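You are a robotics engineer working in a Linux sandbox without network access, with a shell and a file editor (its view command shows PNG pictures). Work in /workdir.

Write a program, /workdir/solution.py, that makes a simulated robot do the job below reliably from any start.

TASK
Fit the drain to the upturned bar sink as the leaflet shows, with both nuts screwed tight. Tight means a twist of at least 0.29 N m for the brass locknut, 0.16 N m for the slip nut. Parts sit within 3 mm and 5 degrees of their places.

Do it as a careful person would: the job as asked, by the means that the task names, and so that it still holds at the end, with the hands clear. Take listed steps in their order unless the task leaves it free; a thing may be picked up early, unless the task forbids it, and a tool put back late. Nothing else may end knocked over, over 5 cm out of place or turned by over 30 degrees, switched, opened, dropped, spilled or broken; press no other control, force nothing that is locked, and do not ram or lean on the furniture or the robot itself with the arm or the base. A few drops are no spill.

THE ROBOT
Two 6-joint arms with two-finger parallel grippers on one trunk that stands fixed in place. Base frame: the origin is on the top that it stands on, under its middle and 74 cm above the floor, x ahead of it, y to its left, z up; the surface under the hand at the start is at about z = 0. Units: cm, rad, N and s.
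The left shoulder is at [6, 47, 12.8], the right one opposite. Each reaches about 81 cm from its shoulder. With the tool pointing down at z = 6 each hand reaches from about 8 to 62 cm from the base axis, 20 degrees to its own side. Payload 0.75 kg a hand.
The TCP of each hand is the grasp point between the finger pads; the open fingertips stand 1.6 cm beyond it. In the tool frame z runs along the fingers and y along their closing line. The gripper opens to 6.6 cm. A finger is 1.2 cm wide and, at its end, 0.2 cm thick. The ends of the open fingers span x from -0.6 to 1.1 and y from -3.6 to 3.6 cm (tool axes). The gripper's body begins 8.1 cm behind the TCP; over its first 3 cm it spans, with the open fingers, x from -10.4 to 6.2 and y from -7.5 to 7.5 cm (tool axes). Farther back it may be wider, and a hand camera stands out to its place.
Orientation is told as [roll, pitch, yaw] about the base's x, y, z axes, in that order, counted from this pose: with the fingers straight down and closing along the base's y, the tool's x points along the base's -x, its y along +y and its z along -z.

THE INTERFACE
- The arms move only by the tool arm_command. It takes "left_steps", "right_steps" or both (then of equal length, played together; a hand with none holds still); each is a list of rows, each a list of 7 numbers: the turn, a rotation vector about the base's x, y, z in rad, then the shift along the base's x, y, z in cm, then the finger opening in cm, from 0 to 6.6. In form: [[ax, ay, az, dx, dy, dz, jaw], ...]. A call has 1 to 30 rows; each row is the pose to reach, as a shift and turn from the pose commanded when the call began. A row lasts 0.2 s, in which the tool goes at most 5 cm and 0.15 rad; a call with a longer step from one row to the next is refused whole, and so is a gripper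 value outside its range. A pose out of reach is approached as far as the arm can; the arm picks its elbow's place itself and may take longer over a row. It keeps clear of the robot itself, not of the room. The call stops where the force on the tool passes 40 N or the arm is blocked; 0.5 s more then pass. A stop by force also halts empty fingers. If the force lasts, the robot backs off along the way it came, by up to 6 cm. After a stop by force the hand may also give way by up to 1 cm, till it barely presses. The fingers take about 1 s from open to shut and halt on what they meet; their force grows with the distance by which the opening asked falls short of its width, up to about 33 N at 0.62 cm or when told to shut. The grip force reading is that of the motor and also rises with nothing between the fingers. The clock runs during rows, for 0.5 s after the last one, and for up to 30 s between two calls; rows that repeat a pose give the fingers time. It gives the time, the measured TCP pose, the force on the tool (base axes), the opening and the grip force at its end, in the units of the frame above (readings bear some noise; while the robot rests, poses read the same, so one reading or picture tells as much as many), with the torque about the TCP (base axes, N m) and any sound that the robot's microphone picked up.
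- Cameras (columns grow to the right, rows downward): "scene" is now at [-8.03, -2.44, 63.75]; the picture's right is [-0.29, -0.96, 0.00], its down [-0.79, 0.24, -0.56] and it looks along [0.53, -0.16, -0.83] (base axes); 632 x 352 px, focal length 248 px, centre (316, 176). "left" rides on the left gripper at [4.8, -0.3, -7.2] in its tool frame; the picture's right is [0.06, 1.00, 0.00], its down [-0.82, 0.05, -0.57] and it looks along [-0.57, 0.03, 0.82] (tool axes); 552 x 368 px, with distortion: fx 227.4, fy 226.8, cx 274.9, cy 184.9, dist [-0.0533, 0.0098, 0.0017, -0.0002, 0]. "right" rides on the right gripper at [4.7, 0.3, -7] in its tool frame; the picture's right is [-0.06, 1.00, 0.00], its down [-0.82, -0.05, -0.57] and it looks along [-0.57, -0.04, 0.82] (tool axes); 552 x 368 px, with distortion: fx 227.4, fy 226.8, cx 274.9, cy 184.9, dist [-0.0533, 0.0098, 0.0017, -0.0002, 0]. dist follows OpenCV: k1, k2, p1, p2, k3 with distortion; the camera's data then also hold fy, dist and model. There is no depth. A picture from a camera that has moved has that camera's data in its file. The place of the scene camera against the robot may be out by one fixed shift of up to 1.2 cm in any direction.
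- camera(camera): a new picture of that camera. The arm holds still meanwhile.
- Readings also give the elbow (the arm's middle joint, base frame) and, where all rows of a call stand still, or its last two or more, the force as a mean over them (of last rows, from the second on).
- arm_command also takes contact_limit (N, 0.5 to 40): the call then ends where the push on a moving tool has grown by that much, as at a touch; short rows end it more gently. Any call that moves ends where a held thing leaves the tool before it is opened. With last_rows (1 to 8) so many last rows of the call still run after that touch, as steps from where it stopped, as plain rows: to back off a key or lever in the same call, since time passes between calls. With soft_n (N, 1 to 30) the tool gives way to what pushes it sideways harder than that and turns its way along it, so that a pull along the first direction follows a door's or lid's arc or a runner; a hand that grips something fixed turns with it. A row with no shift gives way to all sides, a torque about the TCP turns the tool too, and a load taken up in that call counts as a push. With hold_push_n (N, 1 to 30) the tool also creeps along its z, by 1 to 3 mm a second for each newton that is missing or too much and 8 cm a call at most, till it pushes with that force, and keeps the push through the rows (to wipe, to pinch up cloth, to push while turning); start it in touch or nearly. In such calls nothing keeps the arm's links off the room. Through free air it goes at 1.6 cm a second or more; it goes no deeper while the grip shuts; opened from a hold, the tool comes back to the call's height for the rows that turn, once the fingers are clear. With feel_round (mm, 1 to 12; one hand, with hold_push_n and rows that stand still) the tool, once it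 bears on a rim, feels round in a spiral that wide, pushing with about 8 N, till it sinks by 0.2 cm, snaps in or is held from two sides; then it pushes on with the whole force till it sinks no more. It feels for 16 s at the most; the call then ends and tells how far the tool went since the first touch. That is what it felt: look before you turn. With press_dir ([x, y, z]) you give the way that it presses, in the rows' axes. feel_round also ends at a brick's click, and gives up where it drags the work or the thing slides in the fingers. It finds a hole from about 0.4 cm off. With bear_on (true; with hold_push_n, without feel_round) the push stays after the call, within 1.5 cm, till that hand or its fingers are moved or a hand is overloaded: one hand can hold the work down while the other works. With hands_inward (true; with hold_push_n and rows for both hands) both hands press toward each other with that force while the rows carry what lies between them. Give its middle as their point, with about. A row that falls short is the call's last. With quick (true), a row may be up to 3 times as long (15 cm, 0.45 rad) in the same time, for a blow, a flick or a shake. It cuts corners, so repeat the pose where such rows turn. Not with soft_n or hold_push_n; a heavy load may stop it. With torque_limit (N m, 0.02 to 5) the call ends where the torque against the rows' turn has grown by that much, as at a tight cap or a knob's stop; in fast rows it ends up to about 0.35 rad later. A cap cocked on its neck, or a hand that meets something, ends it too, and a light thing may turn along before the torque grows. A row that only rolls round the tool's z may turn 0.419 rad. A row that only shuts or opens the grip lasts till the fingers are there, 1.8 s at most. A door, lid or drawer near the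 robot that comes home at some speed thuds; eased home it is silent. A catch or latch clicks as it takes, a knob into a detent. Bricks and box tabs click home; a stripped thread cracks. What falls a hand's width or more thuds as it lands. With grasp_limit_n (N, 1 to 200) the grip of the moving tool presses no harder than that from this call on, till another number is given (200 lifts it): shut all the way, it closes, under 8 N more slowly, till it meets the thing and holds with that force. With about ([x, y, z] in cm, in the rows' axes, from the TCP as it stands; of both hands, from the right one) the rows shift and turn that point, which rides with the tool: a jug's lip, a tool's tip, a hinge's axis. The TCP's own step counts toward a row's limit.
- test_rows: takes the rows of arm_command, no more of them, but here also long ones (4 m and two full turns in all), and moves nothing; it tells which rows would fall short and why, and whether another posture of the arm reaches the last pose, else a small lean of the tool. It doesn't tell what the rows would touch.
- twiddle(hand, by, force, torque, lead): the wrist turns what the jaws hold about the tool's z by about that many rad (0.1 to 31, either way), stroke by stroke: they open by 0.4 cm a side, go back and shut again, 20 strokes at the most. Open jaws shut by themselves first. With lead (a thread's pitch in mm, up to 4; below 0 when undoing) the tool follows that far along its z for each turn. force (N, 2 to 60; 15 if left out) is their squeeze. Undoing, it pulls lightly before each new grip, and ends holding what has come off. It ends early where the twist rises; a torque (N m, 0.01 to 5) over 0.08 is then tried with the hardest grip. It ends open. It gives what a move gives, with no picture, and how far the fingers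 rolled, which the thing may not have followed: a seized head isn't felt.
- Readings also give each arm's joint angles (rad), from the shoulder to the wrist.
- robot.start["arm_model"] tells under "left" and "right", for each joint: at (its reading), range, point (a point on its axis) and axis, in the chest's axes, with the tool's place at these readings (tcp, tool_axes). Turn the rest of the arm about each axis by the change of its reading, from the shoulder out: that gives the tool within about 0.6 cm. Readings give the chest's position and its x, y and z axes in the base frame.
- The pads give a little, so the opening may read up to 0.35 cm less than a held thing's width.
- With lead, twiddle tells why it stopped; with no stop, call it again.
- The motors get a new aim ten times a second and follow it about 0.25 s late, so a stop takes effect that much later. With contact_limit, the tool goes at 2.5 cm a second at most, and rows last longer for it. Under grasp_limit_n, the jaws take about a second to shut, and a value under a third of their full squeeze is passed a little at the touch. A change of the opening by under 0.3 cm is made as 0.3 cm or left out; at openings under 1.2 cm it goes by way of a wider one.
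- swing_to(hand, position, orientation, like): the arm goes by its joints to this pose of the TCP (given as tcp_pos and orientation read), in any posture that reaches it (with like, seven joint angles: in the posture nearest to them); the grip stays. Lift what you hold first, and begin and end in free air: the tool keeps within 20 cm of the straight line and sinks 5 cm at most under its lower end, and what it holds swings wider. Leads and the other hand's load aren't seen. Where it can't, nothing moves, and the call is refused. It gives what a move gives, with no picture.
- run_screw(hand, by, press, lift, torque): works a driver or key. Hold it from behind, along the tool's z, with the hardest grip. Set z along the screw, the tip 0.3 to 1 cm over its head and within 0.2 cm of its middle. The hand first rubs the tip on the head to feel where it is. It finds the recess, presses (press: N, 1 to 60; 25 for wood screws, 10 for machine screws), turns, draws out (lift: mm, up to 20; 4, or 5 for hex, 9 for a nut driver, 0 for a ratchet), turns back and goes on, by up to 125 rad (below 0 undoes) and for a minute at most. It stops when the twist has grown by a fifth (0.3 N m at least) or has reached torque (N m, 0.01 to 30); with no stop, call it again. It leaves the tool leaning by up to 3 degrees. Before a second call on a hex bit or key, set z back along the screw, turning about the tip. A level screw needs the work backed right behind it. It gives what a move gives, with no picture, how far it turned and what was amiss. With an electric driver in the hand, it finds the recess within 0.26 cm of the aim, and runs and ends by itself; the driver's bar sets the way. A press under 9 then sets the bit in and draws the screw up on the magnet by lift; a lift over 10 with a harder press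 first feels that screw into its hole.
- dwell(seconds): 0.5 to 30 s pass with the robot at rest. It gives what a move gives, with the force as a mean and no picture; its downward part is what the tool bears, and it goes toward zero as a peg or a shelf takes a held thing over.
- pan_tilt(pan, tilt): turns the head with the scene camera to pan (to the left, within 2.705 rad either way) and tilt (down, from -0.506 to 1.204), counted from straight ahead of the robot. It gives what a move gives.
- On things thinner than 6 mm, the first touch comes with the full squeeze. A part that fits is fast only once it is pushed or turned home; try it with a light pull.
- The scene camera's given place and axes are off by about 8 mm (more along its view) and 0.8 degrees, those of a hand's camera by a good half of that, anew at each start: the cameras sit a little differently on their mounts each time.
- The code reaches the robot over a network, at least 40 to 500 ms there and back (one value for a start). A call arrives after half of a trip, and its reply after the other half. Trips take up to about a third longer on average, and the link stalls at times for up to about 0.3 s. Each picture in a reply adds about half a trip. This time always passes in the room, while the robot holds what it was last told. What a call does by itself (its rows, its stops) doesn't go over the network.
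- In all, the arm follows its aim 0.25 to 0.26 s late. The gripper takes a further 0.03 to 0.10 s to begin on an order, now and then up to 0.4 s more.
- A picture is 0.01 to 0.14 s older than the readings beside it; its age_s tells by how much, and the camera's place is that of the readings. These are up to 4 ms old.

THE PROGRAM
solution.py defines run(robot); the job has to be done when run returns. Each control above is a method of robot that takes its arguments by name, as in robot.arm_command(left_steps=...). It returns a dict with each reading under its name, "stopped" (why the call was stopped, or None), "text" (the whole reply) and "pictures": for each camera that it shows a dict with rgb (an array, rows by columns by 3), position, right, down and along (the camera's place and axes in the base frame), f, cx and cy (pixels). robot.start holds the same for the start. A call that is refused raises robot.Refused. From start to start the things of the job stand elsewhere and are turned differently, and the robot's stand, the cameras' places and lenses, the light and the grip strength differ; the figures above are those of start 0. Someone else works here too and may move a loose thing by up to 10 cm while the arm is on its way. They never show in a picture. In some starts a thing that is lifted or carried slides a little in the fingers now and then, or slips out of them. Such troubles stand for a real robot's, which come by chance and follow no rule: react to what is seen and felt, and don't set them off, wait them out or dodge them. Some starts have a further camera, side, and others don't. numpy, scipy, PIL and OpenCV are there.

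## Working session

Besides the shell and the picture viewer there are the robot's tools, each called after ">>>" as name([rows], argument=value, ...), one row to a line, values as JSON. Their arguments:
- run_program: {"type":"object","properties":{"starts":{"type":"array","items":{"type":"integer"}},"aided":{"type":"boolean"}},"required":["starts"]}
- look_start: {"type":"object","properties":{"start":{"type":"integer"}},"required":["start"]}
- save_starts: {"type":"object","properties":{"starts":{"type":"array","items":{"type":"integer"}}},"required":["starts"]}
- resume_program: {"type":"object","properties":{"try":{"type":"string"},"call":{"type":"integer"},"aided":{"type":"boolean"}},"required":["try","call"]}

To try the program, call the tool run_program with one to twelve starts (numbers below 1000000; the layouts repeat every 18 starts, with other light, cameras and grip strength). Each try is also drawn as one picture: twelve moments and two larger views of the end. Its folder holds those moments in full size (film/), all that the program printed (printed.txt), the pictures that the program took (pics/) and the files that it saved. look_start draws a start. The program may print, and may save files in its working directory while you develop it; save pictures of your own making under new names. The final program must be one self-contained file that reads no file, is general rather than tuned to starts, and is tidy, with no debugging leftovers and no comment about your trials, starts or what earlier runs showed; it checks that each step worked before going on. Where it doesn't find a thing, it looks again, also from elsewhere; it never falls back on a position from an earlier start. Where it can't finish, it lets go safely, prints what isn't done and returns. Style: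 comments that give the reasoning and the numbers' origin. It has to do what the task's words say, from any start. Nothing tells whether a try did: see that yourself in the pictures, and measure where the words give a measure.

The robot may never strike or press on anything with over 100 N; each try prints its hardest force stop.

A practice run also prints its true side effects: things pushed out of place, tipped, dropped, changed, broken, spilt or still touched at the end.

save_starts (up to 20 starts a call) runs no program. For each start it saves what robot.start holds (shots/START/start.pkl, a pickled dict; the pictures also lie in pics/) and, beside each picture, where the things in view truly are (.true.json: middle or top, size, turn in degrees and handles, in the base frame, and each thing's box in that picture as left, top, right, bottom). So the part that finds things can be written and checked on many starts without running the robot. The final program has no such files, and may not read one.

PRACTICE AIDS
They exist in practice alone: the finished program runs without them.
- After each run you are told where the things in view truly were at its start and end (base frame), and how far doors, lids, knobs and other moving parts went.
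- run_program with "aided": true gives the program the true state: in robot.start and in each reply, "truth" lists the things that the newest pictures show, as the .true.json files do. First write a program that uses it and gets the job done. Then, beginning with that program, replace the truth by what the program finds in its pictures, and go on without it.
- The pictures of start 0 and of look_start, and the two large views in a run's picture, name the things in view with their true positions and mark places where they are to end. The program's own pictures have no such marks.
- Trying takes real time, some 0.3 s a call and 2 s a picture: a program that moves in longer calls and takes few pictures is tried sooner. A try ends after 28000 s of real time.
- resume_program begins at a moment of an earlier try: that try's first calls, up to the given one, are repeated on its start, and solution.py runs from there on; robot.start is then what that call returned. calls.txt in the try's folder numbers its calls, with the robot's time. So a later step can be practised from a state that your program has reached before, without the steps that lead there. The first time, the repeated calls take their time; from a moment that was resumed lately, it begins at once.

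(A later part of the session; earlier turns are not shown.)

```bash
cd /workdir && cat src/c_world.py src/d_room.py
```

```text
# --------------------------------------------------------------------- world

# How much of an arm's error changes from picture to picture: the joints buzz by an encoder step.
JITTER = np.r_[[6e-4] * 6, [0] * 12, [7e-4] * 3, [0.015] * 3]


class Mark:
    """A shape at one place, for as long as nobody moves it.  It stands upright unless it has fallen."""

    def __init__(self, shape, place, doubt, turn=None):
        self.shape, self.doubt, self.there = shape, np.array(doubt, float), True
        self.first, self.place = np.array(place, float), np.array(place, float)
        self.fallen = turn is not None
        # However it has rolled, its y axis is taken to be level.
        self.turn = tipped(np.arctan2(turn[1, 2], turn[0, 2]), tilt(turn)) if self.fallen else np.eye(3)

    @property
    def frame(self):
        return pose(self.turn, self.place)

    @property
    def top(self):
        return carry(self.frame, self.shape.hull)[:, 2].max()

    @property
    def drum(self):
        """The upright drum round it, as an obstacle."""
        middle = carry(self.frame, self.shape.middle)
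        return block(middle, self.top, length((carry(self.frame, self.shape.hull) - middle)[:, :2]).max())


class World:
    """All sightings, and the arms' errors and the marks' places that explain them best."""

    def __init__(self, arms):
        self.arms, self.views, self.marks = arms, [], []
        self.start = {arm: np.zeros(len(DOUBT)) for arm in arms}
        self.doubt = {arm: np.diag(DOUBT**2) for arm in arms}
        self.adjust()

    def seat_camera(self, views):
        arm = views[0].arm
        mount = slice(CAM_TURN.start, CAM_SHIFT.stop)
        self.start[arm][mount], self.doubt[arm][mount, mount] = measure_mount(views)
        arm.error[mount] = self.start[arm][mount]

    def add(self, shape, place, doubt, turn=None):
        """Note a shape's new place.  Its old mark still serves the older pictures."""
        self.remove(shape)
        self.marks.append(Mark(shape, place, doubt, turn))
        self.spread = block_diag(self.spread, np.diag(np.square(doubt)))
        return self.marks[-1]

    def remove(self, shape):
        for mark in self.marks:
            mark.there &= mark.shape is not shape

    @property
    def things(self):
        return {mark.shape: mark for mark in self.marks if mark.there}

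    def motions(self, view):
        """How each of the arm's errors turns and shifts the camera, in base axes."""
        arm, stand = view.arm, view.arm.stand()
        tool, places, axes = arm.chain(arm.true_angles(view.angles))
        tool, places, axes = stand @ tool, carry(stand, places), axes @ stand[:3, :3].T
        camera, own = tool @ arm.mount, tool[:3, :3].T
        turns, shifts = np.zeros((2, len(DOUBT), 3))
        turns[OFFSET], shifts[OFFSET] = axes, np.cross(places, axes)
        levers = arm.levers(view.angles)[:, None]
        turns[FLEX], shifts[FLEX] = levers * turns[OFFSET], levers * shifts[OFFSET]
        shifts[STAND] = np.eye(3)
        turns[TIP], shifts[TIP] = np.eye(3), np.cross(places[0], np.eye(3))
        turns[CAM_TURN], shifts[CAM_TURN] = own, np.cross(camera[:3, 3], own)
        shifts[CAM_SHIFT] = own
        return camera, turns, shifts

    def slopes(self, view, motions, mark, frame):
        """How a sighting's five numbers change with all the unknowns, and with one picture's jitter."""
        camera, turns, shifts = motions
        tilts = np.cross(Z, turns) @ camera[:3, :3] @ frame[:3, :3]
        own = np.c_[-(np.cross(turns, mark.place + mark.shape.middle) + shifts) @ camera[:3, :3],
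                    -tilts[:, 1], tilts[:, 0]].T
        whole = np.zeros((5, len(self.arms) * len(DOUBT) + 3 * len(self.marks)))
        first = self.arms.index(view.arm) * len(DOUBT)
        whole[:, first:first + len(DOUBT)] = own
        first = len(self.arms) * len(DOUBT) + 3 * self.marks.index(mark)
        whole[:3, first:first + 3] = camera[:3, :3].T
        return whole, own * JITTER

    def adjust(self, leniencies=(12, 12)):
        """Least squares; a sighting counts half once its squared error is that many variances."""
        for leniency in leniencies:
            firmness = np.linalg.inv(block_diag(*[self.doubt[arm] for arm in self.arms],
                                                *[np.diag(mark.doubt**2) for mark in self.marks]))
            pull = firmness @ np.concatenate([arm.error - self.start[arm] for arm in self.arms]
                                             + [mark.place - mark.first for mark in self.marks])
            for view in self.views:
                if not view.sightings:
                    continue
                motions = self.motions(view)
                misses, slopes, jitters, spreads = [], [], [], []
                for mark, sighting in view.sightings.items():
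                    miss = difference(sighting.frame, inverse(motions[0]) @ mark.frame, mark.shape)
                    slope, jitter = self.slopes(view, motions, mark, sighting.frame)
                    spread = sighting.spread + jitter @ jitter.T
                    sighting.strain = miss @ np.linalg.solve(spread, miss)
                    misses.append(miss), slopes.append(slope), jitters.append(jitter)
                    spreads.append(sighting.spread + spread * sighting.strain / leniency)
                slopes, jitters = np.vstack(slopes), np.vstack(jitters)
                weighted = np.linalg.solve(block_diag(*spreads) + jitters @ jitters.T, slopes)
                firmness += slopes.T @ weighted
                pull += weighted.T @ np.concatenate(misses)
            self.spread = np.linalg.inv(firmness)
            steps = np.split(-self.spread @ pull, np.cumsum([len(DOUBT)] * len(self.arms)))
            for arm, step in zip(self.arms, steps):
                arm.error += step
            for mark, step in zip(self.marks, steps[-1].reshape(-1, 3)):
                mark.place += step

    def screen(self, view):
        """Tell a view which things may hide others from it."""
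        to_camera = inverse(view.camera)
        view.blockers = [(shape, to_camera @ mark.frame) for shape, mark in self.things.items()]
        view.blockers += [(BOWL, frame) for shape, frame in view.blockers if shape is STRAINER]

    def sight(self, view, mark):
        """Find a mark in a picture, round about where it should show.  Gives a Sighting, or None."""
        motions = self.motions(view)
        guess = inverse(motions[0]) @ mark.frame
        middle = carry(guess, mark.shape.middle)
        if length(middle) > 65 or middle[2] < 0.5 * length(middle):
            return None
        slope, jitter = self.slopes(view, motions, mark, guess)
        # The arm's model leaves about a millimetre unexplained.
        spread = slope @ self.spread @ slope.T + jitter @ jitter.T + np.diag([0.08**2] * 3 + [0.005**2] * 2)
        reach = min(2.5 * np.sqrt(np.linalg.eigvalsh(spread[:3, :3])[-1]), 2.5)
        sighting = view.find(mark.shape, guess, reach, 0.02 + np.sqrt(spread[3, 3] + spread[4, 4]))
        if sighting is None:
            return None
        miss = difference(sighting.frame, guess, mark.shape)
        return sighting if miss @ np.linalg.solve(spread + sighting.spread, miss) < 40 else None

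    def sight_all(self, view):
        """Only what stands upright serves to calibrate, since only its tilt is known."""
        view.sightings = {mark: sighting for mark in self.things.values()
                          if not mark.fallen and (sighting := self.sight(view, mark))}

    def local_place(self, view, mark):
        """A mark's place for work from this picture's pose: what the picture itself shows counts most."""
        if mark not in view.sightings:
            return mark.place.copy()
        sighting, turn = view.sightings[mark], view.camera[:3, :3]
        seen = carry(view.camera @ sighting.frame, mark.shape.middle) - mark.shape.middle
        doubt = np.diag([0.12, 0.12, 0.08])**2
        return mark.place + doubt @ np.linalg.solve(doubt + turn @ sighting.spread[:3, :3] @ turn.T, seen - mark.place)


# ---------------------------------------------------------------------- room

def block(place, top, rounding, half=(0, 0), yaw=0.0):
    """An upright obstacle: a box with round corners, or with no straight sides a drum."""
    return np.r_[place[:2], top, rounding, half, yaw]


def distance(points, blocks):
    """From each point to the nearest block; below 0 inside one."""
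    x, y, top, rounding, long, wide, yaw = np.transpose(blocks)
    dx, dy = points[:, :1] - x, points[:, 1:2] - y
    along = np.abs(dx * np.cos(yaw) + dy * np.sin(yaw)) - long
    across = np.abs(dy * np.cos(yaw) - dx * np.sin(yaw)) - wide

    def beyond(first, second):
        return np.hypot(np.maximum(first, 0), np.maximum(second, 0)) + np.minimum(np.maximum(first, second), 0)
    return beyond(beyond(along, across) - rounding, points[:, 2:] - top).min(1)


def sink_blocks(place, yaw):
    """The rim, the cleats that hold it, and the bowl."""
    return [block(place, 0.6, 0.3, (13.1, 14.5), yaw), block(place, 2.1, 0, (5, 17.3), yaw),
            block(place, 11.5, 2, (8.3, 10), yaw)]


def rack_blocks(place, yaw):
    """The bar on which a ring lies, and its two feet."""
    foot = spin(Z * yaw) @ X * 4.5
    return [block(place, 1.6, 0, (6.7, 1.7), yaw)] + [block(place + side * foot, 1.6, 0, (0.8, 3), yaw) for side in (-1, 1)]


# The arms' feet and turrets, and the foot and pole of the head.
OWN_BLOCKS = [block((6, side * 47), top, radius) for side in (-1, 1) for top, radius in ((1.6, 10.5), (17, 7.2))] \
    + [block((0, 0), 3, 4.8), block((-1, 0), 70, 3)]
# The gripper's body with its camera, as a box with its empty corners cut off.
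BODY = np.array([(x, side * y, z) for z in (-8.1, -11.1) for side in (-1, 1)
                 for x, y in ((-10.4, 0), (-10.4, 3.5), (-7, 5.5), (-4, 7.5), (0, 7.5), (4, 7.5), (6.2, 3.5), (6.2, 0))]
                + [(x, y, -6.6) for x in (3, 6.8) for y in (-2.3, 2.3)] + [(x, 0, -8.1) for x in (-7, -3.5, 0)])
TIP_DEPTH = 1.61
TIP_CORNERS = np.array([(-0.6, 0, TIP_DEPTH), (1, 0, TIP_DEPTH)])


def bearing(arm, point):
    return np.arctan2(*(point - arm.shoulder)[1::-1])


def hand_points(opening):
    """Points on the hand's outside, in tool axes.  The fingers thicken from their tips up."""
    return np.array([(x, side * min(opening / 2 + y, 7.5), TIP_DEPTH - up) for up in (0, 1, 2.5, 4.5, 7) for side in (-1, 1)
                     for x in (-0.6 - 0.28 * up, 1.1 + 0.15 * up) for y in (0, 0.3 + 0.43 * up)] + list(BODY))


def elbow_room(arm, tool, hand, blocks):
    """How near the hand and the forearm (4 cm round their middle line) come to any block."""
    joints = arm.chain(arm.unchain(tool))[1]
    spine = np.vstack([carry(tool, [-13 * Z, -17 * Z]), np.linspace(joints[4], joints[2], 7)])
    return min(distance(carry(tool, hand), blocks).min(), distance(spine, blocks).min() - 4)


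def raised(arm, tool, height):
    """The pose lifted to a height; drawn in or out, and the fingers let hang, as far as the arm needs for that."""
    lifted = moved(tool, Z * max(height - tool[2, 3], 0))
    wrist = (carry(lifted, -LINKS[5]) - arm.shoulder) * [1, 1, 0]
    way, plumb = wrist / length(wrist) * np.sign(30 - length(wrist)), np.cross(Z, tool[:3, 2])
    choices = (pose(spin(plumb * share) @ lifted[:3, :3], lifted[:3, 3] + way * step)
               for step in range(22) for share in (0, 0.5, 1))
    return next((each for each in choices if arm.ease(each) > 0.28), lifted)


def leeway(arm, route, hand, blocks):
    """The share, up to 1, that a route keeps of 0.15 rad from the joints' ends and 2.5 cm from all things."""
    tools = [arm.tool_at(angles) for first, last in zip(route, route[1:]) for angles in arm.line(first, last)[::2]]
    return min(min(1, arm.ease(tool) / 0.15, elbow_room(arm, tool, hand, blocks) / 2.5) for tool in tools)


# -------------------------------------------------------------------- grasps

# Over the top of a part: where a held part waits, and where the fingertips wait for a look.
HOVER, STAND_OFF = 2.0, 3.5
# The middle of the pads' width, in tool x.
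PINCH_X = 0.25
YAWS = np.arange(-np.pi, np.pi, np.pi / 18)


class Task:
    """How a part is held, and where it goes.

    pinch is the point between the pads in the part's axes, and sunk how far the
    fingertips pass it, though never below floor; the pads meet it at width, with
    force.  Then come heights of the part's underside over the strainer's top: at
    entry it starts to slide onto base, at loose the fingers let go, and at rest it
    stays.  A nut has a thread too: (pitch, its height when home, the twist asked).
    """

    def __init__(self, shape, pinch, sunk, floor, width, force, base, entry, loose, rest, thread=None):
        self.shape, self.pinch, self.sunk, self.floor = shape, np.array(pinch, float), sunk, floor
        self.width, self.force, self.base, self.thread = width, force, base, thread
        self.entry, self.loose, self.rest = entry, loose, rest
        self.by_wall = self.pinch[1] > 0
        self.opening = min(width + 1.4, OPEN)

    def held(self, lean, side):
        """The part's pose in tool axes, for a hand that leans so from the part's axis."""
        turn = heading(0, lean)
        tool = pose(turn, self.pinch * [1, side, 1] - turn @ [PINCH_X, 0, TIP_DEPTH - self.sunk])
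        return inverse(moved(tool, Z * max(self.floor - carry(tool, TIP_CORNERS)[:, 2].min(), 0)))


# In the leaflet's order.  The rings are wider than the jaws open, so they are taken by their wall,
# and let go where the inner finger still clears the strainer's neck.
TASKS = (Task(GASKET, (0, 5, 0.2), 0.55, -1, 1.2, 12, STRAINER, 0, -3.4, -8.8),
         Task(RING, (0, 5, 0.1), 0.55, -1, 1.2, 12, STRAINER, 0, -3.4, -8.4),
         Task(CUP, (0, 0, 4.7), 0.6, 4.05, 5.7, 20, STRAINER, 0, -8.0, -8.2),
         Task(LOCKNUT, (0, 0, 0.55), 0.6, 0, 5.95, 20, STRAINER, 0, -2.1, -2.28, (0.175, -3.0, 0.29)),
         Task(WASHER, (0, 0, 0.82), 0.35, 0.2, 4.1, 8, STRAINER, 0, -0.45, -0.7),
         Task(TAILPIECE, (0, 0, 4), 1.2, 0, 3.8, 15, WASHER, 0.95, 0.3, 0.27),
         Task(SLIP_NUT, (0, 0, 0.9), 0.6, 0.1, 5.4, 15, TAILPIECE, 8.25, 0.1, -0.06, (0.215, -0.75, 0.16)))


def tool_for(held, place, yaw):
    """The tool's pose that has a held part upright at a place."""
    return pose(spin(Z * yaw), place) @ inverse(held)


def reach_cost(ease):
    """Near its ends an arm steers badly."""
    return np.inf if ease < 0.17 else 10 * max(0.55 - ease, 0)**2


def backed(tool, height):
    """The pose drawn back along the fingers till their tips are at a height."""
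    return moved(tool, tool[:3, 2] * (height - carry(tool, TIP_DEPTH * Z)[2]) / tool[2, 2])


def grasp_on(frame, held, yaw):
    return frame @ tool_for(held, 0 * Z, yaw)


def shortfall(tool, hand):
    """By how much a hand is too low for the table; a tilt that is 2 degrees out counts more farther from the tips."""
    return max((0.03 * (1 + TIP_DEPTH - hand[:, 2]) - carry(tool, hand)[:, 2]).max(), 0)


class Planner:
    """Chooses how a part is taken, and how the hand that has it goes on."""

    def __init__(self, task, strainer, blocks):
        self.task, self.strainer, self.blocks = task, strainer, blocks
        self.hand = hand_points(task.opening)

    def delivery(self, arm, held):
        """The cost and the yaw with which an arm best brings the held part to its place."""
        lean, outward = np.pi - tilt(held), bearing(arm, self.strainer)

        def cost(yaw):
            hover, loose = (tool_for(held, self.strainer + Z * height, outward + yaw)
                            for height in (self.task.entry + HOVER, self.task.loose))
            if lean > 1.38 or distance(carry(loose, BODY), self.blocks).min() < 0.3:
                return np.inf
            # A hand that is nearly level sees the strainer badly.
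            return reach_cost(min(arm.ease(hover), arm.ease(loose))) + 0.1 * yaw**2 + 20 * max(lean - 1.15, 0)**2
        return min((cost(yaw), outward + yaw) for yaw in YAWS[::2])

    def awkwardness(self, arm, tool):
        """The cost of a pose near the table, with the part in the fingers or between them."""
        if shortfall(tool, self.hand) > 0.15 or arm.ease(tool) < 0.2:
            return np.inf
        room = elbow_room(arm, tool, self.hand, self.blocks)
        return reach_cost(arm.ease(tool)) + (np.pi - tilt(tool))**2 + 4 * max(1 - room / 4, 0)**2 if room > 1 else np.inf

    def stopover(self, arm, held):
        """The cost and the tool's pose with which the held part is best left on the table for a fresh grasp.

        The hand can turn a part by about a right angle there, so a nut that is upside down is stood on its edge.
        """
        places = lattice(np.arange(12, self.strainer[0] + 8, 2), np.arange(16, 46, 2) * np.sign(arm.shoulder[1]), 0)
        merits = np.minimum(distance(places, self.blocks), 12) - 0.5 * np.abs(length((places - arm.shoulder)[:, :2]) - 32)
        choices = []
        for stance in self.task.shape.stances(YAWS[::3]):
            frame = moved(stance, places[merits.argmax()])
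            for yaw in (0, np.pi) if tilt(stance) % np.pi else YAWS[::3]:
                tool = grasp_on(frame, held, yaw)
                # A ring that hangs above the fingertips is let fall the last few millimetres.
                tool = moved(tool, Z * (0.05 if tilt(stance) else min(shortfall(tool, self.hand) + 0.05, 1)))
                cost = 2 * tilt(stance) + self.awkwardness(arm, tool)
                if cost < np.inf and 1 < tilt(stance) < 2:
                    cost += min(self.awkwardness(arm, grasp_on(frame, self.task.held(1.1, 1), 0)), 3)
                choices.append((cost, tool))
        return min(choices, key=lambda choice: choice[0])

    def grasps(self, arm, mark, sequel):
        """All grasps on a part that clear the table, as (cost, arm, tool, yaw); the sequel's cost is part of theirs.

        The sink lies at the edge of both arms' reach, so the hand mostly has to lean
        there; since the part must stay upright, it is picked with that same lean.
        """
        # Over the sink, the forearm would pass too near what is already fitted.
        crossing = 3.0 * ((mark.place[1] - self.strainer[1]) * arm.shoulder[1] < 0)
        # Beyond the sink stands the leaflet, leaning back: the hand reaches past a part there as little as it can.
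        limit = max(mark.place[0] + 3, self.strainer[0] + 12)
        for lean, side in lattice(np.arange(-31, 32) / 10, (-1, 1) if self.task.by_wall else 1):
            if abs(abs(lean) - tilt(mark.frame)) > 1.25:
                continue
            held, onward = self.task.held(lean, side), None
            for yaw in YAWS:
                tool = grasp_on(mark.frame, held, yaw)
                # The pads reach this far down a part's side; a grasp that is raised by more would miss it.
                lift = shortfall(tool, self.hand)
                if lift > 0.8 or tilt(tool) < np.pi - 1.25 or arm.ease(tool) < 0.17:
                    continue
                onward = sequel(arm, held)[0] if onward is None else onward
                if onward == np.inf:
                    break
                points = carry(tool, self.hand)
                cost = 3 * (np.pi - tilt(tool))**2 + reach_cost(arm.ease(tool)) + 0.03 * arm.unchain(tool)[5]**2 + 3 * lift
                cost += 0.08 * max((points[:, 0] - 0.3 * points[:, 2]).max() - limit, 0)**2
                yield crossing + onward + cost, arm, moved(tool, Z * lift), yaw

    def crowding(self, arm, mark, grasp, opening):
        """The cost of the things that stand round a grasp and round the way to it."""
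        # The hand is steered to a millimetre at the part, but only to a centimetre on its way.
        closest = elbow_room(arm, grasp, hand_points(opening), self.blocks)
        if closest < 0.15:
            return np.inf
        look = backed(grasp, mark.top + STAND_OFF)
        high = raised(arm, look, self.strainer[2] + 8)
        tools = [between(look, high, share) for share in (0, 0.3, 0.6, 1)]
        room = np.array([elbow_room(arm, tool, self.hand, self.blocks) for tool in tools])
        if room.min() < 1 or min(map(arm.ease, tools)) < 0.15:
            return np.inf
        return 4 * (np.maximum(1 - np.r_[closest / 3, room / 4], 0)**2).sum() + 8 * max(0.7 - closest, 0)

    def best_grasp(self, arms, mark, sequel, failed):
        """The best way to take a part: (cost, arm, held, yaw, opening).  One that is like a failed one costs more."""
        best, task = (np.inf, None, None, None, None), self.task
        grasps = [each for arm in arms if length((mark.place - arm.shoulder)[:2]) < 80 for each in self.grasps(arm, mark, sequel)]
        for cost, arm, grasp, yaw in sorted(grasps, key=lambda each: each[0]):
            cost += sum(length(spin_of(turn @ grasp[:3, :3].T)) < 0.5 for turn in failed)
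            # In a tight corner the jaws open less, and on top of a fixture the fingertips stop short.
            for opening, lift in ((task.opening, 0), (min(task.width + 0.8, OPEN), 0), (task.opening, 0.3)):
                total, tool = cost + task.opening - opening + 3 * lift, moved(grasp, Z * lift)
                total += self.crowding(arm, mark, tool, opening) if total < best[0] else 0
                if total < best[0]:
                    best = (total, arm, inverse(tool) @ mark.frame @ pose(spin(Z * yaw)), yaw, opening)
        return best
```

```bash
cd /workdir && cat src/e_cell.py
```

```text
# ------------------------------------------------------------------ workplace

# Poses (x, y, z, azimuth, lean) for the left hand, mirrored for the right: high above
# everything, and turned so that between them they show all of that arm's side.
SURVEY = ((27, 42, 32, 0, 0.1), (27, 44, 28, 1.2, 0.1), (38, 36, 31, 0, 0.3), (42, 16, 32, -0.8, 0.3),
          (28, 12, 33, -1.2, 0.45), (30, 24, 30, -1.2, 0.1), (17, 21, 29, -2.6, 0.1), (27, 38, 30, -2.6, -0.15),
          (26, 44, 27, -2.2, -0.15), (26, 38, 31, -1.0, -0.15))
PARK = (31, 43, 34, 0, 0.1)


def station(arm, x, y, z, azimuth, lean):
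    sign = np.sign(arm.shoulder[1])
    return pose(heading(sign * azimuth, lean), (x, sign * y, z))


def aimed_at(point, azimuth, lean, away):
    """The tool's pose that shows a point so many cm from the camera, clear of the fingers."""
    turn = heading(azimuth, lean)
    return pose(turn, point - turn @ [4.75 - away * np.sin(0.3), 0, away * np.cos(0.3) - 7.15])


def spots(shape):
    """Where a shape may stand: the sink between the arms, a part anywhere within their reach."""
    if shape is STRAINER:
        return lattice(np.arange(12, 48, 0.3), np.arange(-24, 24, 0.3), 0)
    return lattice(np.arange(-8, 72, 0.5), np.arange(-72, 76, 0.5), 0)


def alike(shape, place, marks):
    """Whether a pale thing is known to stand where another pale one is thought to be: they are easily confused."""
    return any(length((place - mark.place)[:2]) < 0.75 * (shape.radius + mark.shape.radius) for mark in marks
               if not {shape.colour, mark.shape.colour} & {"red", "blue", "black"})


class Workplace:
    """The arms and what is known of the table: finding things, and getting about among them."""

    def __init__(self, robot):
        self.robot = robot
        self.arms = [Arm(robot, side) for side in ("left", "right")]
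        self.world = World(self.arms)
        self.fixtures = []
        self.load = None

    @property
    def strainer(self):
        return self.world.things[STRAINER].place

    def snap(self, arm):
        view = View(arm, self.robot.camera(camera=arm.side)["pictures"][arm.side])
        self.world.views.append(view)
        return view

    def look(self, arm, learn=True):
        """Take a picture, find in it what should be there, and learn from that."""
        for old in self.world.views:
            old.forget()
        view = self.snap(arm)
        view.prepare()
        self.world.screen(view)
        if self.load:
            view.blockers.append((self.load.shape, inverse(arm.mount) @ self.load.held))
        if learn:
            self.world.sight_all(view)
            self.world.adjust()
        return view

    def survey(self):
        """Look over the table with both hands; find everything, and calibrate the arms on it."""
        for arm in self.arms:
            arm.go(station(arm, *PARK))
            arm.find_aim()
        for arm in self.arms:
            views = []
            for each in SURVEY:
                # A move that falls short costs only a view: each picture bears the pose that it was taken from.
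                arm.go(station(arm, *each))
                views.append(self.snap(arm))
            arm.go(station(arm, *PARK))
            self.world.seat_camera(views)
        self.make_out(self.world.views)

    def make_out(self, views):
        for view in views:
            view.prepare()
        self.gather(views)
        self.world.adjust((1e4, 1e3, 100, 30, 12, 12))
        for _ in range(2):
            for view in views:
                self.world.screen(view)
                self.world.sight_all(view)
            self.world.adjust((30, 12, 12))
        for shape, mark in self.world.things.items():
            if not any(mark in view.sightings for view in views):
                self.world.remove(shape)
        things = self.world.things
        if STRAINER not in things:
            raise Trouble("the sink's strainer is not to be seen")
        self.add_fixture(views, things[STRAINER], sink_blocks, 0, np.arange(12, 21))
        for shape in (GASKET, RING):
            if shape in things:
                self.add_fixture(views, things[shape], rack_blocks, 1.3, (2.2, 3, 3.7, 6.3))

    def gather(self, views):
        """Mark each shape where the pictures agree best; before calibration they differ by up to 5 cm.

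        The clearest case goes first, so that one white part is not taken for the other.
        """
        cases = []
        for shape in (STRAINER,) + PARTS:
            found = sorted(((view, sighting, (view.camera @ sighting.frame)[:3, 3]) for view in views
                            for sighting in view.search(shape, spots(shape), pose(place=Z * shape.rest))
                            if sighting.merit > 0.07),
                           key=lambda each: each[1].merit)
            for _, _, place in found:
                group = {view: (sighting, at) for view, sighting, at in found if length((at - place)[:2]) < 5}
                # An outline of the wrong size fits only at the wrong height.
                evidence = sum(sighting.merit**2 / (1 + ((at[2] - shape.rest) / 3)**4) for sighting, at in group.values())
                # The strainer has no colour to go by, and scores about a third as high.
                cases.append((evidence * (1 if shape.colour else 3), shape, group))
        for evidence, shape, group in sorted(cases, key=lambda case: -case[0]):
            place = np.r_[np.median([at[:2] for _, at in group.values()], 0), shape.rest]
            if evidence > 0.08 and shape not in self.world.things and not alike(shape, place, self.world.things.values()):
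                note("gather", shape.name, evidence, place)
                mark = self.world.add(shape, place, (10, 10, 0.5 if shape is STRAINER else 0.02))
                for view, (sighting, _) in group.items():
                    view.sightings[mark] = sighting

    def add_fixture(self, views, mark, blocks_at, height, radii):
        """Note the fixture under a mark, turned so that its blocks cover just what is not bare table."""
        points = np.r_[mark.place[:2], height] + np.vstack([revolve((radius, 0), YAWS) for radius in radii])
        covered = np.zeros(len(points))
        for view in views:
            own = carry(inverse(view.camera), points)
            covered += view.in_sight(own) * (0.5 - sample(view.colours["table"], view.project(own)))
        yaw = max(np.arange(0, np.pi, np.pi / 36),
                  key=lambda yaw: covered @ np.clip(0.5 - distance(points, blocks_at(mark.place, yaw)), 0, 1))
        self.fixtures.append((blocks_at, mark, yaw))

    def viewpoint(self, arm, point, turn, lean, away):
        """A pose that shows a point, leaning this much and so far away, or as little more as reach and room need."""
        hand, blocks = hand_points(OPEN), self.blocks() + self.walls(point, 2)
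        tools = (aimed_at(point, bearing(arm, point) + turn, each, away + more)
                 for each in np.arange(lean, 1.2, 0.05) for more in (0, 1.5, 3))
        return next((tool for tool in tools if arm.ease(tool) > 0.3 and elbow_room(arm, tool, hand, blocks) > 2), None)

    def study_strainer(self, arm):
        """Close pictures of the strainer from several sides: they calibrate the arm just where it must be exact."""
        mark, seen = self.world.things[STRAINER], 0
        for turn, lean, away in ((0.6, 0.5, 15), (0, 0.15, 17), (-0.6, 0.5, 15), (0, 0.85, 15)):
            tool = self.viewpoint(arm, self.strainer, turn, lean, away)
            if tool is not None:
                self.travel(arm, tool)
                seen += mark in self.look(arm).sightings
        note("study", arm.side, seen)
        if not seen:
            raise Trouble(f"the {arm.side} hand cannot make out the strainer")

    def hunt(self, shape, near):
        """Find a part that is not where it was: first from the poses that best show that place, then from all."""
        self.world.remove(shape)

        def remoteness(arm, tool):
            own = carry(inverse(tool @ arm.mount), near)
            return length(own / length(own) - [0, -0.25, 0.97]) + 0.02 * length(own)
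        stations, tried = [(arm, station(arm, *each)) for arm in self.arms for each in SURVEY], []
        for arm, tool in sorted(stations, key=lambda each: remoteness(*each)):
            arm.jaw = OPEN
            self.travel(arm, tool)
            if self.follow_up(self.look(arm), shape, tried):
                return
        raise Trouble(f"the {shape.name} is nowhere to be seen")

    def follow_up(self, view, shape, tried):
        """Inspect the place where a picture most likely shows a part, twice at the most.  Tells whether it is there."""
        for merit, frame in self.spot(view, shape, self.perches(shape)):
            point = carry(frame, shape.middle)
            goes = sum(length((point - each)[:2]) < 4 for each in tried)
            if merit > 0.12 and goes < 2:
                tried.append(point)
                return self.inspect(shape, frame, 0.8 * goes)
        return False

    def perches(self, shape):
        """Where a part may have come to lie, each place at the height of the table or of the fixture there."""
        places = spots(shape)
        tops = [each[2] * (distance(places, [each]) < 0) for each in self.fixture_blocks]
        return places + Z * np.max(tops, 0)[:, None]

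    def credible(self, view, sighting, slack):
        """Whether a sighted part rests on the table or on something else within so many cm, and is no other thing."""
        shape, frame = sighting.shape, view.camera @ sighting.frame
        hull = carry(frame, shape.hull)
        tops = [each[2] for each in self.blocks() if distance(hull * [1, 1, 0], [each]).min() < 0]
        return -slack < hull[:, 2].min() < max(tops, default=0) + slack \
            and not alike(shape, carry(frame, shape.middle), view.sightings)

    def spot(self, view, shape, places):
        """The poses in which a picture may show a part, with their merits, the likeliest first."""
        found = [each for stance in shape.stances(np.arange(16) * np.pi / 8) for each in view.search(shape, places, stance)]
        # From afar, a part's depth is good to 1.8 cm.
        found = sorted(((each.merit, view.camera @ each.frame) for each in found if self.credible(view, each, 1.8)),
                       key=lambda each: -each[0])
        note("spot", shape.name, [(round(float(m), 2), carry(f, shape.middle).round(1), round(float(tilt(f)), 2)) for m, f in found[:4]])
        debug_view(view, [(shape, inverse(view.camera) @ f) for m, f in found[:1]])
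        return found

    def inspect(self, shape, guess, first_turn):
        """Look at a likely place from close by.  Tells whether the part is there."""
        point = carry(guess, shape.middle)
        for arm in sorted(self.arms, key=lambda arm: length(arm.shoulder - point)):
            # Till it is known better, it is in the way as it seems to lie.
            self.world.add(shape, guess[:3, 3], (2, 2, 2), guess[:3, :3])
            tools = (self.viewpoint(arm, point, turn, 0.15, shape.close_up) for turn in (first_turn, -0.8, 0, 1.6, -1.6, 3))
            tool = next((each for each in tools if each is not None), None)
            if tool is not None:
                arm.jaw = OPEN
                self.travel(arm, tool)
            self.world.remove(shape)
            if tool is not None:
                return self.identify(self.look(arm), shape, point)
        return False

    def identify(self, view, shape, point):
        """Mark a part just as a close picture shows it near a point: upright, propped up, on its side or upside down."""
        places = self.perches(shape)
        seeds = [frame for _, frame in self.spot(view, shape, places[length((places - point)[:, :2]) < 4])[:3]]
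        seeds += [shape.reverse(seed) for seed in seeds[:2] if shape.two_ended]
        found = [view.find_tipped(shape, inverse(view.camera) @ seed, 1.0, 0.7) for seed in seeds]
        note("identify", [each and (round(float(each.quality), 2), round(float(tilt(view.camera @ each.frame)), 2), carry(view.camera @ each.frame, shape.middle).round(1), self.credible(view, each, 0.6)) for each in found])
        best = max((each for each in found if each and self.credible(view, each, 0.6)),
                   key=lambda each: each.quality, default=None)
        debug_view(view, [(shape, best.frame)] if best else [])
        if best is None:
            return False
        frame = view.camera @ best.frame
        self.mark(shape, shape.reverse(frame) if frame[2, 2] < 0 and not shape.two_ended else frame)
        self.world.sight_all(view)
        self.world.adjust()
        return True

    def mark(self, shape, frame):
        """Note a part's pose, as upright and as on the table where it is so within a close picture's errors."""
        if tilt(frame) > 0.055:
            self.world.add(shape, frame[:3, 3], (1, 1, 1), frame[:3, :3])
        elif frame[2, 3] > 0.35:
            self.world.add(shape, frame[:3, 3], (1, 1, 0.3))
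        else:
            self.world.add(shape, frame[:3, 3] * [1, 1, 0], (1, 1, 0.02))

    @property
    def fixture_blocks(self):
        return [each for blocks_at, mark, yaw in self.fixtures for each in blocks_at(mark.place, yaw)]

    def blocks(self, but=None):
        """All obstacles; but for one mark, and for whatever is threaded on one axis with it."""
        return OWN_BLOCKS + self.fixture_blocks + [mark.drum for mark in self.world.things.values()
                                                   if but is None or length((mark.place - but.place)[:2]) > 1]

    def walls(self, point, radius):
        """The bench ends 41 cm behind the sink and 67 cm to each side, maybe at walls; those lie beyond any part."""
        if STRAINER not in self.world.things:
            return []
        back, side = np.maximum((41, 67), np.abs(point - self.strainer)[:2] + radius + 0.5) + 100
        return [block(self.strainer + shift, 200, 0, (100, 100)) for shift in (X * back, Y * side, -Y * side)]

    @property
    def summit(self):
        """The height of the highest thing on the table."""
        return max([STRAINER.rest] + [each[2] for each in self.blocks()[len(OWN_BLOCKS):]])

    def travel(self, arm, goal):
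        """Up over everything, across, and down; the other arm makes way first."""
        for other in self.arms:
            if other is not arm:
                self.park(other)
        self.fly(arm, goal)

    def park(self, arm):
        if length(arm.tool[:3, 3] - station(arm, *PARK)[:3, 3]) > 3:
            self.fly(arm, station(arm, *PARK))

    def fly(self, arm, goal):
        hand, blocks = hand_points(arm.jaw), self.blocks() + self.walls(goal[:3, 3], 8)
        if self.load:
            hand = np.vstack([hand, carry(self.load.held, self.load.shape.hull[::2])])
        # The hand, and whatever hangs below it, passes a good 3 cm over the summit.
        height = self.summit + 3.4 - min((hand @ tool[2, :3]).min() for tool in (arm.tool, goal))
        if not arm.sure and arm.go(raised(arm, arm.tool_at(arm.aimed), height + 2)):
            arm.find_aim()
        first, last = raised(arm, arm.tool_at(arm.aimed), height), raised(arm, goal, height)
        routes = [[first, last]]
        if leeway(arm, routes[0], hand, blocks) < 1:
            routes += [[first, raised(arm, station(arm, *each), height), last] for each in (PARK,) + SURVEY[2:7]]
        route = max(routes, key=lambda route: leeway(arm, route, hand, blocks) - 0.05 * len(route))
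        if not arm.sure and arm.go(*route):
            arm.find_aim()
            route = []
        if not (arm.sure and arm.go(*route, goal)):
            raise Mishap(f"the {self.load.shape.name} slipped out of the fingers" if self.load and not self.load.pinched
                         else f"the {arm.side} arm was stopped on its way")
```

```bash
cd /workdir && cat src/f_job.py src/g_run.py
```

```text
# ----------------------------------------------------------------------- job

GOES = 8
# What it costs to set a part down and take it again, in the planner's terms.
DETOUR = 3


class Load:
    """A part in a hand, and its pose in the tool's axes."""

    def __init__(self, arm, task, held):
        self.arm, self.task, self.shape, self.held = arm, task, task.shape, held
        self.gripped_turn = held[:3, :3]

    @property
    def frame(self):
        return self.arm.tool @ self.held

    @property
    def pinched(self):
        """Whether the jaws stand at the part's width; the pads give by up to 0.35 cm, and nuts have corners."""
        return -0.6 < self.arm.reading("opening") - self.task.width < 0.4


class Wrench:
    """A hand astride a nut, which it turns about the nut's upright axis; a growing roll screws it down."""

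    def __init__(self, arm, place):
        self.arm, self.place, self.roll, self.lean = arm, place.copy(), 0.0, 0.0
        self.sweep, self.brisk = 1.5, 0.4
        # A hand that cannot stand upright here leans, and then the whole arm has to swing round the nut.
        while self.lean < 0.6 and min(arm.ease(self.tool(roll, self.lean)) for roll in (-self.sweep, self.sweep)) < 0.24:
            self.lean, self.sweep, self.brisk = self.lean + 0.05, 1.0, 0.13

    def tool(self, roll, lean, lift=0.0):
        turn = heading(bearing(self.arm, self.place) - roll, lean)
        return pose(turn, self.place + Z * (0.35 + lift) - turn[:, 2] * TIP_DEPTH)

    def way_in(self, clear):
        """Poses that bring the open fingers from a clear height to the nut: leaning, which reaches farther."""
        above = self.tool(0, max(self.lean, 0.5), 1.6)
        return [backed(above, clear), above, self.tool(0, max(self.lean, 0.15), 1.4), self.tool(0, self.lean)]

    def leave(self, clear):
        for tool in self.way_in(clear)[-2::-1]:
            self.arm.nudge(tool, stride=1.0)

    def turn(self, roll, step):
        rolls = np.linspace(self.roll, roll, int(np.ceil(abs(roll - self.roll) / step)) + 1)
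        through = self.arm.play([self.arm.centred(self.tool(each, self.lean)) for each in rolls])
        self.roll = roll if through else spin_of(self.tool(0, self.lean)[:3, :3] @ self.arm.tool[:3, :3].T)[2]
        note("turn", self.roll, "lag", self.arm.aimed[5] - self.arm.angles[5], self.arm.reading("wrist_torque"), self.arm.reading("contact_force"), self.arm.tool[:3, 3] - self.tool(self.roll, self.lean)[:3, 3], self.arm.reading("opening"))

    def tighten(self, twist):
        """Turn in short steps for the rest of a stroke.  Tells whether the nut came to bear the twist."""
        # The wrist's own friction is up to 0.1 N m of the reading, and single readings chatter.
        least, borne, step = twist + 0.15, 0, 0.15
        while self.roll < self.sweep + 0.3 * (borne > 0):
            self.turn(self.roll + step, 0.05)
            torque = self.arm.reading("wrist_torque")[2]
            borne = borne + 1 if torque > least else 0
            if borne == 4:
                return True
            # Shorter steps once the nut bites, and next to none when it bears half as much again.
            step = 0.15 if torque < 0.22 else 0.05 if torque < 1.5 * least else 0.004
        return False


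def persist(step, *arguments):
    """Do a step; after a mishap, have another go from how things then stand."""
    for attempt in range(GOES):
        try:
            return step(*arguments)
        except Mishap as mishap:
            note("MISHAP", mishap)
            if attempt == GOES - 1:
                raise Trouble(f"{mishap}, and {GOES} goes have not helped") from None
            print(f"Going at it again: {mishap}.")


class Job(Workplace):
    def __init__(self, robot):
        super().__init__(robot)
        self.last_seen, self.failed, self.puts = {}, {shape: [] for shape in PARTS}, Counter()

    def prepare(self):
        self.survey()
        for arm in self.arms[::-1]:
            persist(self.study_strainer, arm)
        # Nothing is put on before all the parts are known to be there.
        for shape in PARTS:
            if shape not in self.world.things:
                persist(self.hunt, shape, self.strainer * [1, 1, 0])

    def fit(self, task):
        """Bring one part to its place."""
        shape = task.shape
        if self.load and not self.load.pinched:
            self.lose()
        if not self.load:
            self.pick(task)
        arm = self.load.arm
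        self.put()
        frame = persist(self.examine, arm, task, task.rest)
        if frame is None:
            self.world.remove(shape)
            raise Mishap(f"the {shape.name} is not on the strainer")
        if not self.seated(task, frame, task.rest):
            # The locknut looks the same from both sides, but upside down it slides past its thread.
            inverted = shape is LOCKNUT and frame[2, 3] < self.strainer[2] + task.rest - 0.45
            frame = shape.reverse(frame) if inverted else frame
            self.world.add(shape, frame[:3, 3], (1, 1, 1), frame[:3, :3])
            raise Mishap(f"the {shape.name} " + ("is upside down" if inverted else "does not sit in its place"))

    def lose(self):
        self.last_seen[self.load.shape] = self.load.frame[:3, 3] * [1, 1, 0]
        self.load = None

    def sight_part(self, view, mark):
        """A part's pose by a close picture, or None if it is not there as marked."""
        shape = mark.shape
        if mark in view.sightings:
            return pose(place=self.world.local_place(view, mark))
        # The two ends of a part that lies on its side are easily taken for one another.
        ends = [mark.frame] + [shape.reverse(mark.frame)] * (mark.fallen and shape.two_ended)
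        found = [view.find_tipped(shape, inverse(view.camera) @ end, 1.0) for end in ends]
        note("ends", [each and (each.quality, (view.camera @ each.frame)[:3, 2]) for each in found])
        best = max(filter(None, found), key=lambda each: each.quality + 0.04 * (each is found[0]), default=None)
        if best is None:
            return None
        frame = view.camera @ best.frame
        if stray(mark.frame, frame, shape) > 1.2 or best is not found[0]:
            self.mark(shape, frame)
            raise Mishap(f"the {shape.name} does not lie as it seemed to")
        return frame

    def planner(self, task, mark=None):
        walls = self.walls(mark.drum[:3], mark.drum[3]) if mark else self.walls(self.strainer, 0)
        return Planner(task, self.strainer, self.blocks(but=mark) + walls)

    def choose_grasp(self, task, mark):
        """A grasp with which the part can be put on; or else one with which it can be laid down in a better way."""
        planner, failed = self.planner(task, mark), self.failed[task.shape]
        cost, *grasp = planner.best_grasp(self.arms, mark, planner.delivery, failed)
        if cost > DETOUR + 1:
            other_cost, *other = planner.best_grasp(self.arms, mark, planner.stopover, failed)
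            note("detour?", cost, other_cost)
            if other_cost + DETOUR < cost:
                return other
        if cost == np.inf:
            raise Trouble(f"no hand can take the {task.shape.name} where it lies")
        note("cost", cost)
        return grasp

    def pick(self, task):
        shape = task.shape
        if shape not in self.world.things:
            self.hunt(shape, self.last_seen[shape])
        mark = self.world.things[shape]
        arm, held, yaw, opening = self.choose_grasp(task, mark)
        note("plan", shape.name, mark.place, arm.side, np.arctan2(*inverse(held)[::2, 2] * [1, -1]), yaw, opening, tilt(mark.frame))
        grasp, clear = grasp_on(mark.frame, held, yaw), mark.top + STAND_OFF
        # It counts as failed until the part is in the fingers.
        self.failed[shape].append(grasp[:3, :3])
        arm.jaw = opening
        self.travel(arm, backed(grasp, clear))
        view = self.look(arm)
        self.last_seen[shape] = mark.place.copy()
        frame = self.sight_part(view, mark)
        debug_view(view, [(shape, inverse(view.camera) @ (mark.frame if frame is None else frame))]) if frame is None or mark.fallen else None
        if frame is None:
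            self.world.remove(shape)
            self.failed[shape].clear()
            self.follow_up(view, shape, [])
            raise Mishap(f"the {shape.name} is not where it was")
        grasp = grasp_on(frame, held, yaw)
        for tool, sideways, upward in ((backed(grasp, mark.top + 0.7), 0.07, 0.3), (grasp, 0.1, 0.1)):
            miss = arm.settle(tool, sideways, upward) if arm.nudge(tool) else np.ones(3)
            if length(miss[:2]) > 0.3 or abs(miss[2]) > upward + 0.25:
                note("miss", miss)
                arm.go(backed(grasp, clear), stride=1.5)
                arm.sure = False
                raise Mishap(f"the fingers did not get down to the {shape.name}")
        arm.set_jaw(0, task.force)
        note("grip", shape.name, miss, arm.tool[:3, 3] - grasp[:3, 3], arm.reading("opening"), arm.reading("grasp_force"))
        self.world.remove(shape)
        load = Load(arm, task, held)
        if not load.pinched:
            arm.set_jaw(opening)
            arm.go(backed(grasp, clear), stride=1.5)
            raise Mishap(f"the fingers missed the {shape.name}")
        self.load = load
        self.failed[shape].clear()
        # Straight up if the arm can, since that is the way that brushes against nothing.
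        lifted = moved(grasp, Z * (backed(grasp, clear) - grasp)[2, 3])
        arm.nudge(lifted if arm.ease(lifted) > 0.17 else backed(grasp, clear), stride=1.0)
        self.check_load(self.look(arm))

    def check_load(self, view):
        """Measure how the part sits in the fingers now.  Gives how far it has slid, in cm."""
        load, mount = self.load, self.load.arm.mount
        if not load.pinched:
            debug_view(view, [])
            raise Mishap(f"the {load.shape.name} slipped out of the fingers")
        sighting = view.find_held(load.shape, load.held, load.gripped_turn)
        debug_view(view, [(load.shape, sighting.frame if sighting else inverse(mount) @ load.held)])
        # Where the strainer hides the part, the jaws alone vouch for it.
        if sighting is None:
            note("held not seen")
            return 0.0
        before, load.held = load.held, mount @ sighting.frame
        note("held", difference(before, load.held, load.shape), sighting.quality)
        return stray(before, load.held, load.shape)

    def put(self):
        load = self.load
        arm, task = load.arm, load.task
        base = self.world.things[task.base]
        cost, yaw = self.planner(task).delivery(arm, load.held)
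        if cost == np.inf:
            self.set_down()
            raise Mishap(f"the {task.shape.name} had to be set down for a better grasp")
        # If the part has not gone on where the pictures say, try a little way round about.
        self.puts[task.shape] += 1
        offset = 0.12 * (self.puts[task.shape] > 2) * spin(Z * 2.1 * self.puts[task.shape]) @ X

        def over(height):
            return tool_for(load.held, np.r_[base.place[:2], self.strainer[2] + height] + offset, yaw)
        # First to one side, where the camera sees past the part to what it goes on.
        hover, aside = over(task.entry + HOVER), 0 if task.by_wall else task.shape.radius + 2.5
        self.travel(arm, max((moved(hover, hover[:3, 1] * side * aside) for side in (-1, 1)), key=arm.ease))
        self.check_load(self.look(arm))
        note("axis", base.place, base in self.world.views[-1].sightings)
        if arm.ease(over(task.entry + HOVER)) < 0.12:
            raise Mishap(f"the {task.shape.name} has slid in the fingers")
        arm.nudge(over(task.entry + HOVER), stride=1.0)
        try:
            self.lower(over)
        except Mishap:
            # A part that slips out right over its place has most likely dropped into it.
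            if load.pinched:
                arm.nudge(over(task.entry + HOVER))
                raise
        arm.set_jaw(task.width + 0.6 if task.by_wall else task.opening)
        self.load = None
        self.last_seen[task.shape] = base.place * [1, 1, 0]
        self.world.add(task.shape, self.strainer + Z * task.rest, (0.15, 0.15, 0.3))
        # Out along the fingers till they are over everything; straight up where one of them is inside a ring.
        tool, clear = arm.tool, self.summit + 2
        arm.nudge(moved(tool, Z * (backed(tool, clear) - tool)[2, 3]) if task.by_wall else backed(tool, clear))

    def lower(self, over):
        """Slide the held part down its axis in short steps, till a picture shows it all the way on."""
        load = self.load
        arm, task = load.arm, load.task
        top, loose = task.entry + 0.6, task.loose
        for _ in range(3):
            arm.nudge(over(top))
            arm.settle(over(top), upward=0.2)
            note("over", arm.tool[:3, 3] - over(top)[:3, 3])
            if self.check_load(self.look(arm, learn=False)) < 0.15:
                break
        if task.shape is WASHER:
            # It is no wider than the strainer's mouth, so the fingertips have to stop short of that.
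            loose = max(loose, 0.1 - carry(inverse(load.held), TIP_CORNERS)[:, 2].min())
        caught = Mishap(f"the {task.shape.name} would not slide on")
        for height in np.linspace(top, loose, int(np.ceil((top - loose) / 0.8)) + 1)[1:]:
            # Where it catches, it is rocked a little to each side.
            for rock in (0 * X, X, Y, -X, -Y):
                if not (arm.sure and load.pinched):
                    raise caught
                arm.nudge(moved(over(height), 0.15 * rock))
                miss = arm.settle(moved(over(height), 0.15 * rock), sideways=0.12, upward=0.25, goes=3)
                note("down", height, miss, arm.reading("contact_force"))
                if miss[2] < 0.29:
                    break
            else:
                raise caught
        for _ in range(3):
            self.check_load(self.look(arm, learn=False))
            miss = load.frame[:3, 3] - (over(loose) @ load.held)[:3, 3]
            note("let go?", loose, miss, tilt(load.frame))
            # A part that has been pushed up in the fingers is caught; more pushing would squeeze it out.
            if miss[2] > 0.33 or not arm.sure:
                break
            if length(miss[:2]) < (0.15 if loose > -0.2 and task.shape is WASHER else 0.3) and tilt(load.frame) < 0.07:
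                return
            arm.nudge(over(loose))
            arm.settle(over(loose), sideways=0.07, upward=0.25, goes=3)
        raise caught

    def set_down(self):
        """Leave the held part on a free spot of the table, as nearly upright as the hand can."""
        load, arm, shape = self.load, self.load.arm, self.load.shape
        cost, tool = self.planner(load.task).stopover(arm, load.held)
        note("stopover", cost, (tool @ load.held)[:3, 3], tilt(tool @ load.held), np.pi - tilt(tool))
        if cost == np.inf:
            raise Trouble(f"there is no way to set the {shape.name} down")
        frame, above = tool @ load.held, Z * (shape.top + shape.radius + 1)
        self.travel(arm, moved(tool, above))
        self.check_load(self.look(arm))
        tool = frame @ inverse(load.held)
        tool = moved(tool, Z * shortfall(tool, hand_points(load.task.opening)))
        if arm.nudge(tool, stride=1.0):
            arm.settle(tool, goes=3)
        arm.set_jaw(load.task.opening)
        self.lose()
        self.mark(shape, frame)
        arm.nudge(moved(tool, above), stride=1.0)

    def seated(self, task, frame, height):
        """The task's 3 mm and 5 degrees; sideways the strainer itself keeps a part that is down within 1.5 mm."""
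        miss = frame[:3, 3] - self.strainer - Z * height
        # The rings are seen from farther off, and the cup and the locknut will show that they lie flat.
        return length(miss[:2]) < 0.35 and abs(miss[2]) < (0.45 if task.by_wall else 0.27) and tilt(frame) < 0.07

    def examine(self, arm, task, height):
        """The pose of a part on the sink, or None; if it does not seem seated, it is looked at from other sides too."""
        shape, mark, best = task.shape, self.world.things[task.shape], (0, None)
        for turn, lean in ((0, 0.3), (0.5, 0.3), (-0.5, 0.3), (0, 0.7)):
            tool = self.viewpoint(arm, mark.place + Z * (shape.top if shape.top > 3 else 0), turn, lean, shape.close_up)
            if tool is None:
                continue
            arm.jaw = OPEN
            self.travel(arm, tool)
            view = self.look(arm)
            sighting = view.sightings.get(mark) or view.find_tipped(shape, inverse(view.camera) @ mark.frame, 0.9)
            debug_view(view, [(shape, sighting.frame if sighting else inverse(view.camera) @ mark.frame)])
            note("seat", shape.name, sighting and ((view.camera @ sighting.frame)[:3, 3] - self.strainer - Z * height, tilt(view.camera @ sighting.frame), sighting.quality, mark in view.sightings))
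            if sighting and self.seated(task, view.camera @ sighting.frame, height):
                return view.camera @ sighting.frame
            if sighting and sighting.quality > best[0]:
                best = sighting.quality, view.camera @ sighting.frame
        return best[1]

    def screw(self, task):
        """Run a nut down its thread stroke by stroke, then tighten it."""
        shape, mark = task.shape, self.world.things[task.shape]
        pitch, home, twist = task.thread
        # The nearer arm; of two that are about as near, the one that is already there.
        arm = min(self.arms, key=lambda each: length(each.shoulder - mark.place) + 0.02 * length(each.tool[:3, 3] - mark.place))
        wrench, clear = Wrench(arm, mark.place), self.summit + 2.5
        note("screw", arm.side, wrench.lean, arm.ease(wrench.tool(wrench.sweep, wrench.lean)))
        arm.jaw = OPEN
        self.travel(arm, wrench.way_in(clear)[0])
        wrench.place = self.world.local_place(self.look(arm), mark)
        for tool in wrench.way_in(clear)[1:]:
            arm.nudge(tool)
            miss = arm.settle(tool, goes=3)
            note("in", miss)
        if length(miss) > 0.4 or not arm.sure:
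            wrench.leave(clear)
            raise Mishap(f"the fingers did not get astride the {shape.name}")
        heights, tight = [], False
        # It ends when the nut is tight, or when four strokes have not brought it down by one stroke's worth.
        while not tight and arm.sure and (len(heights) < 5 or heights[-5] - heights[-1] > pitch * wrench.sweep / np.pi):
            wrench.turn(-wrench.sweep, wrench.brisk)
            view = self.look(arm, learn=False)
            sighting = view.find(shape, inverse(view.camera) @ pose(place=wrench.place), 0.3)
            if sighting:
                wrench.place[2] = (view.camera @ sighting.frame)[2, 3]
                note("nut", (view.camera @ sighting.frame)[:3, 3] - self.strainer, tilt(view.camera @ sighting.frame), sighting.quality)
            heights.append(max(wrench.place[2] - self.strainer[2], home - 0.2))
            # Briskly and with a light grip while the seat is surely some way off: the picture is good to 0.04 cm.
            free = min((heights[-1] - home - 0.06) / pitch * 2 * np.pi, 2 * wrench.sweep)
            if free > 0.5:
                arm.set_jaw(0, 12)
                wrench.turn(free - wrench.sweep, wrench.brisk)
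            if wrench.roll < wrench.sweep - 0.2:
                arm.set_jaw(0)
                tight = wrench.tighten(twist)
            wrench.place[2] -= pitch * (wrench.roll + wrench.sweep) / (2 * np.pi)
            arm.set_jaw(OPEN)
        wrench.turn(0, wrench.brisk)
        wrench.leave(clear)
        self.world.add(shape, wrench.place, (0.3, 0.3, 0.3))
        if not tight:
            raise Mishap(f"the {shape.name} turns without coming tight")
        frame = persist(self.examine, arm, task, home)
        if frame is None or not self.seated(task, frame, home):
            raise Trouble(f"the {shape.name} is tight, but is not seen at the end of its thread")

    def finish(self):
        """Let go of anything still held, and take both hands clear."""
        try:
            if self.load and self.load.pinched:
                self.set_down()
            self.load = None
            for arm in self.arms:
                if arm.jaw == 0:
                    arm.set_jaw(OPEN)
                self.park(arm)
        except (Trouble, self.robot.Refused) as trouble:
            print(f"The hands may not be clear: {trouble}.")


def run(robot):
    job = Job(robot)
    steps = [("find the parts", job.prepare)]
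    for task in TASKS:
        steps.append((f"put on the {task.shape.name}", partial(persist, job.fit, task)))
        if task.thread:
            steps.append((f"screw the {task.shape.name} tight", partial(persist, job.screw, task)))
    for count, (name, step) in enumerate(steps):
        try:
            step()
        except Exception as trouble:
            # Whatever went wrong, the hands are still to be taken clear.
            print(f"Could not {name}: {trouble}.\nNot done: {', '.join(name for name, _ in steps[count:])}.")
            break
    else:
        print("The drain is fitted: each part was seen in its place, and both nuts are tight.")
    job.finish()
```

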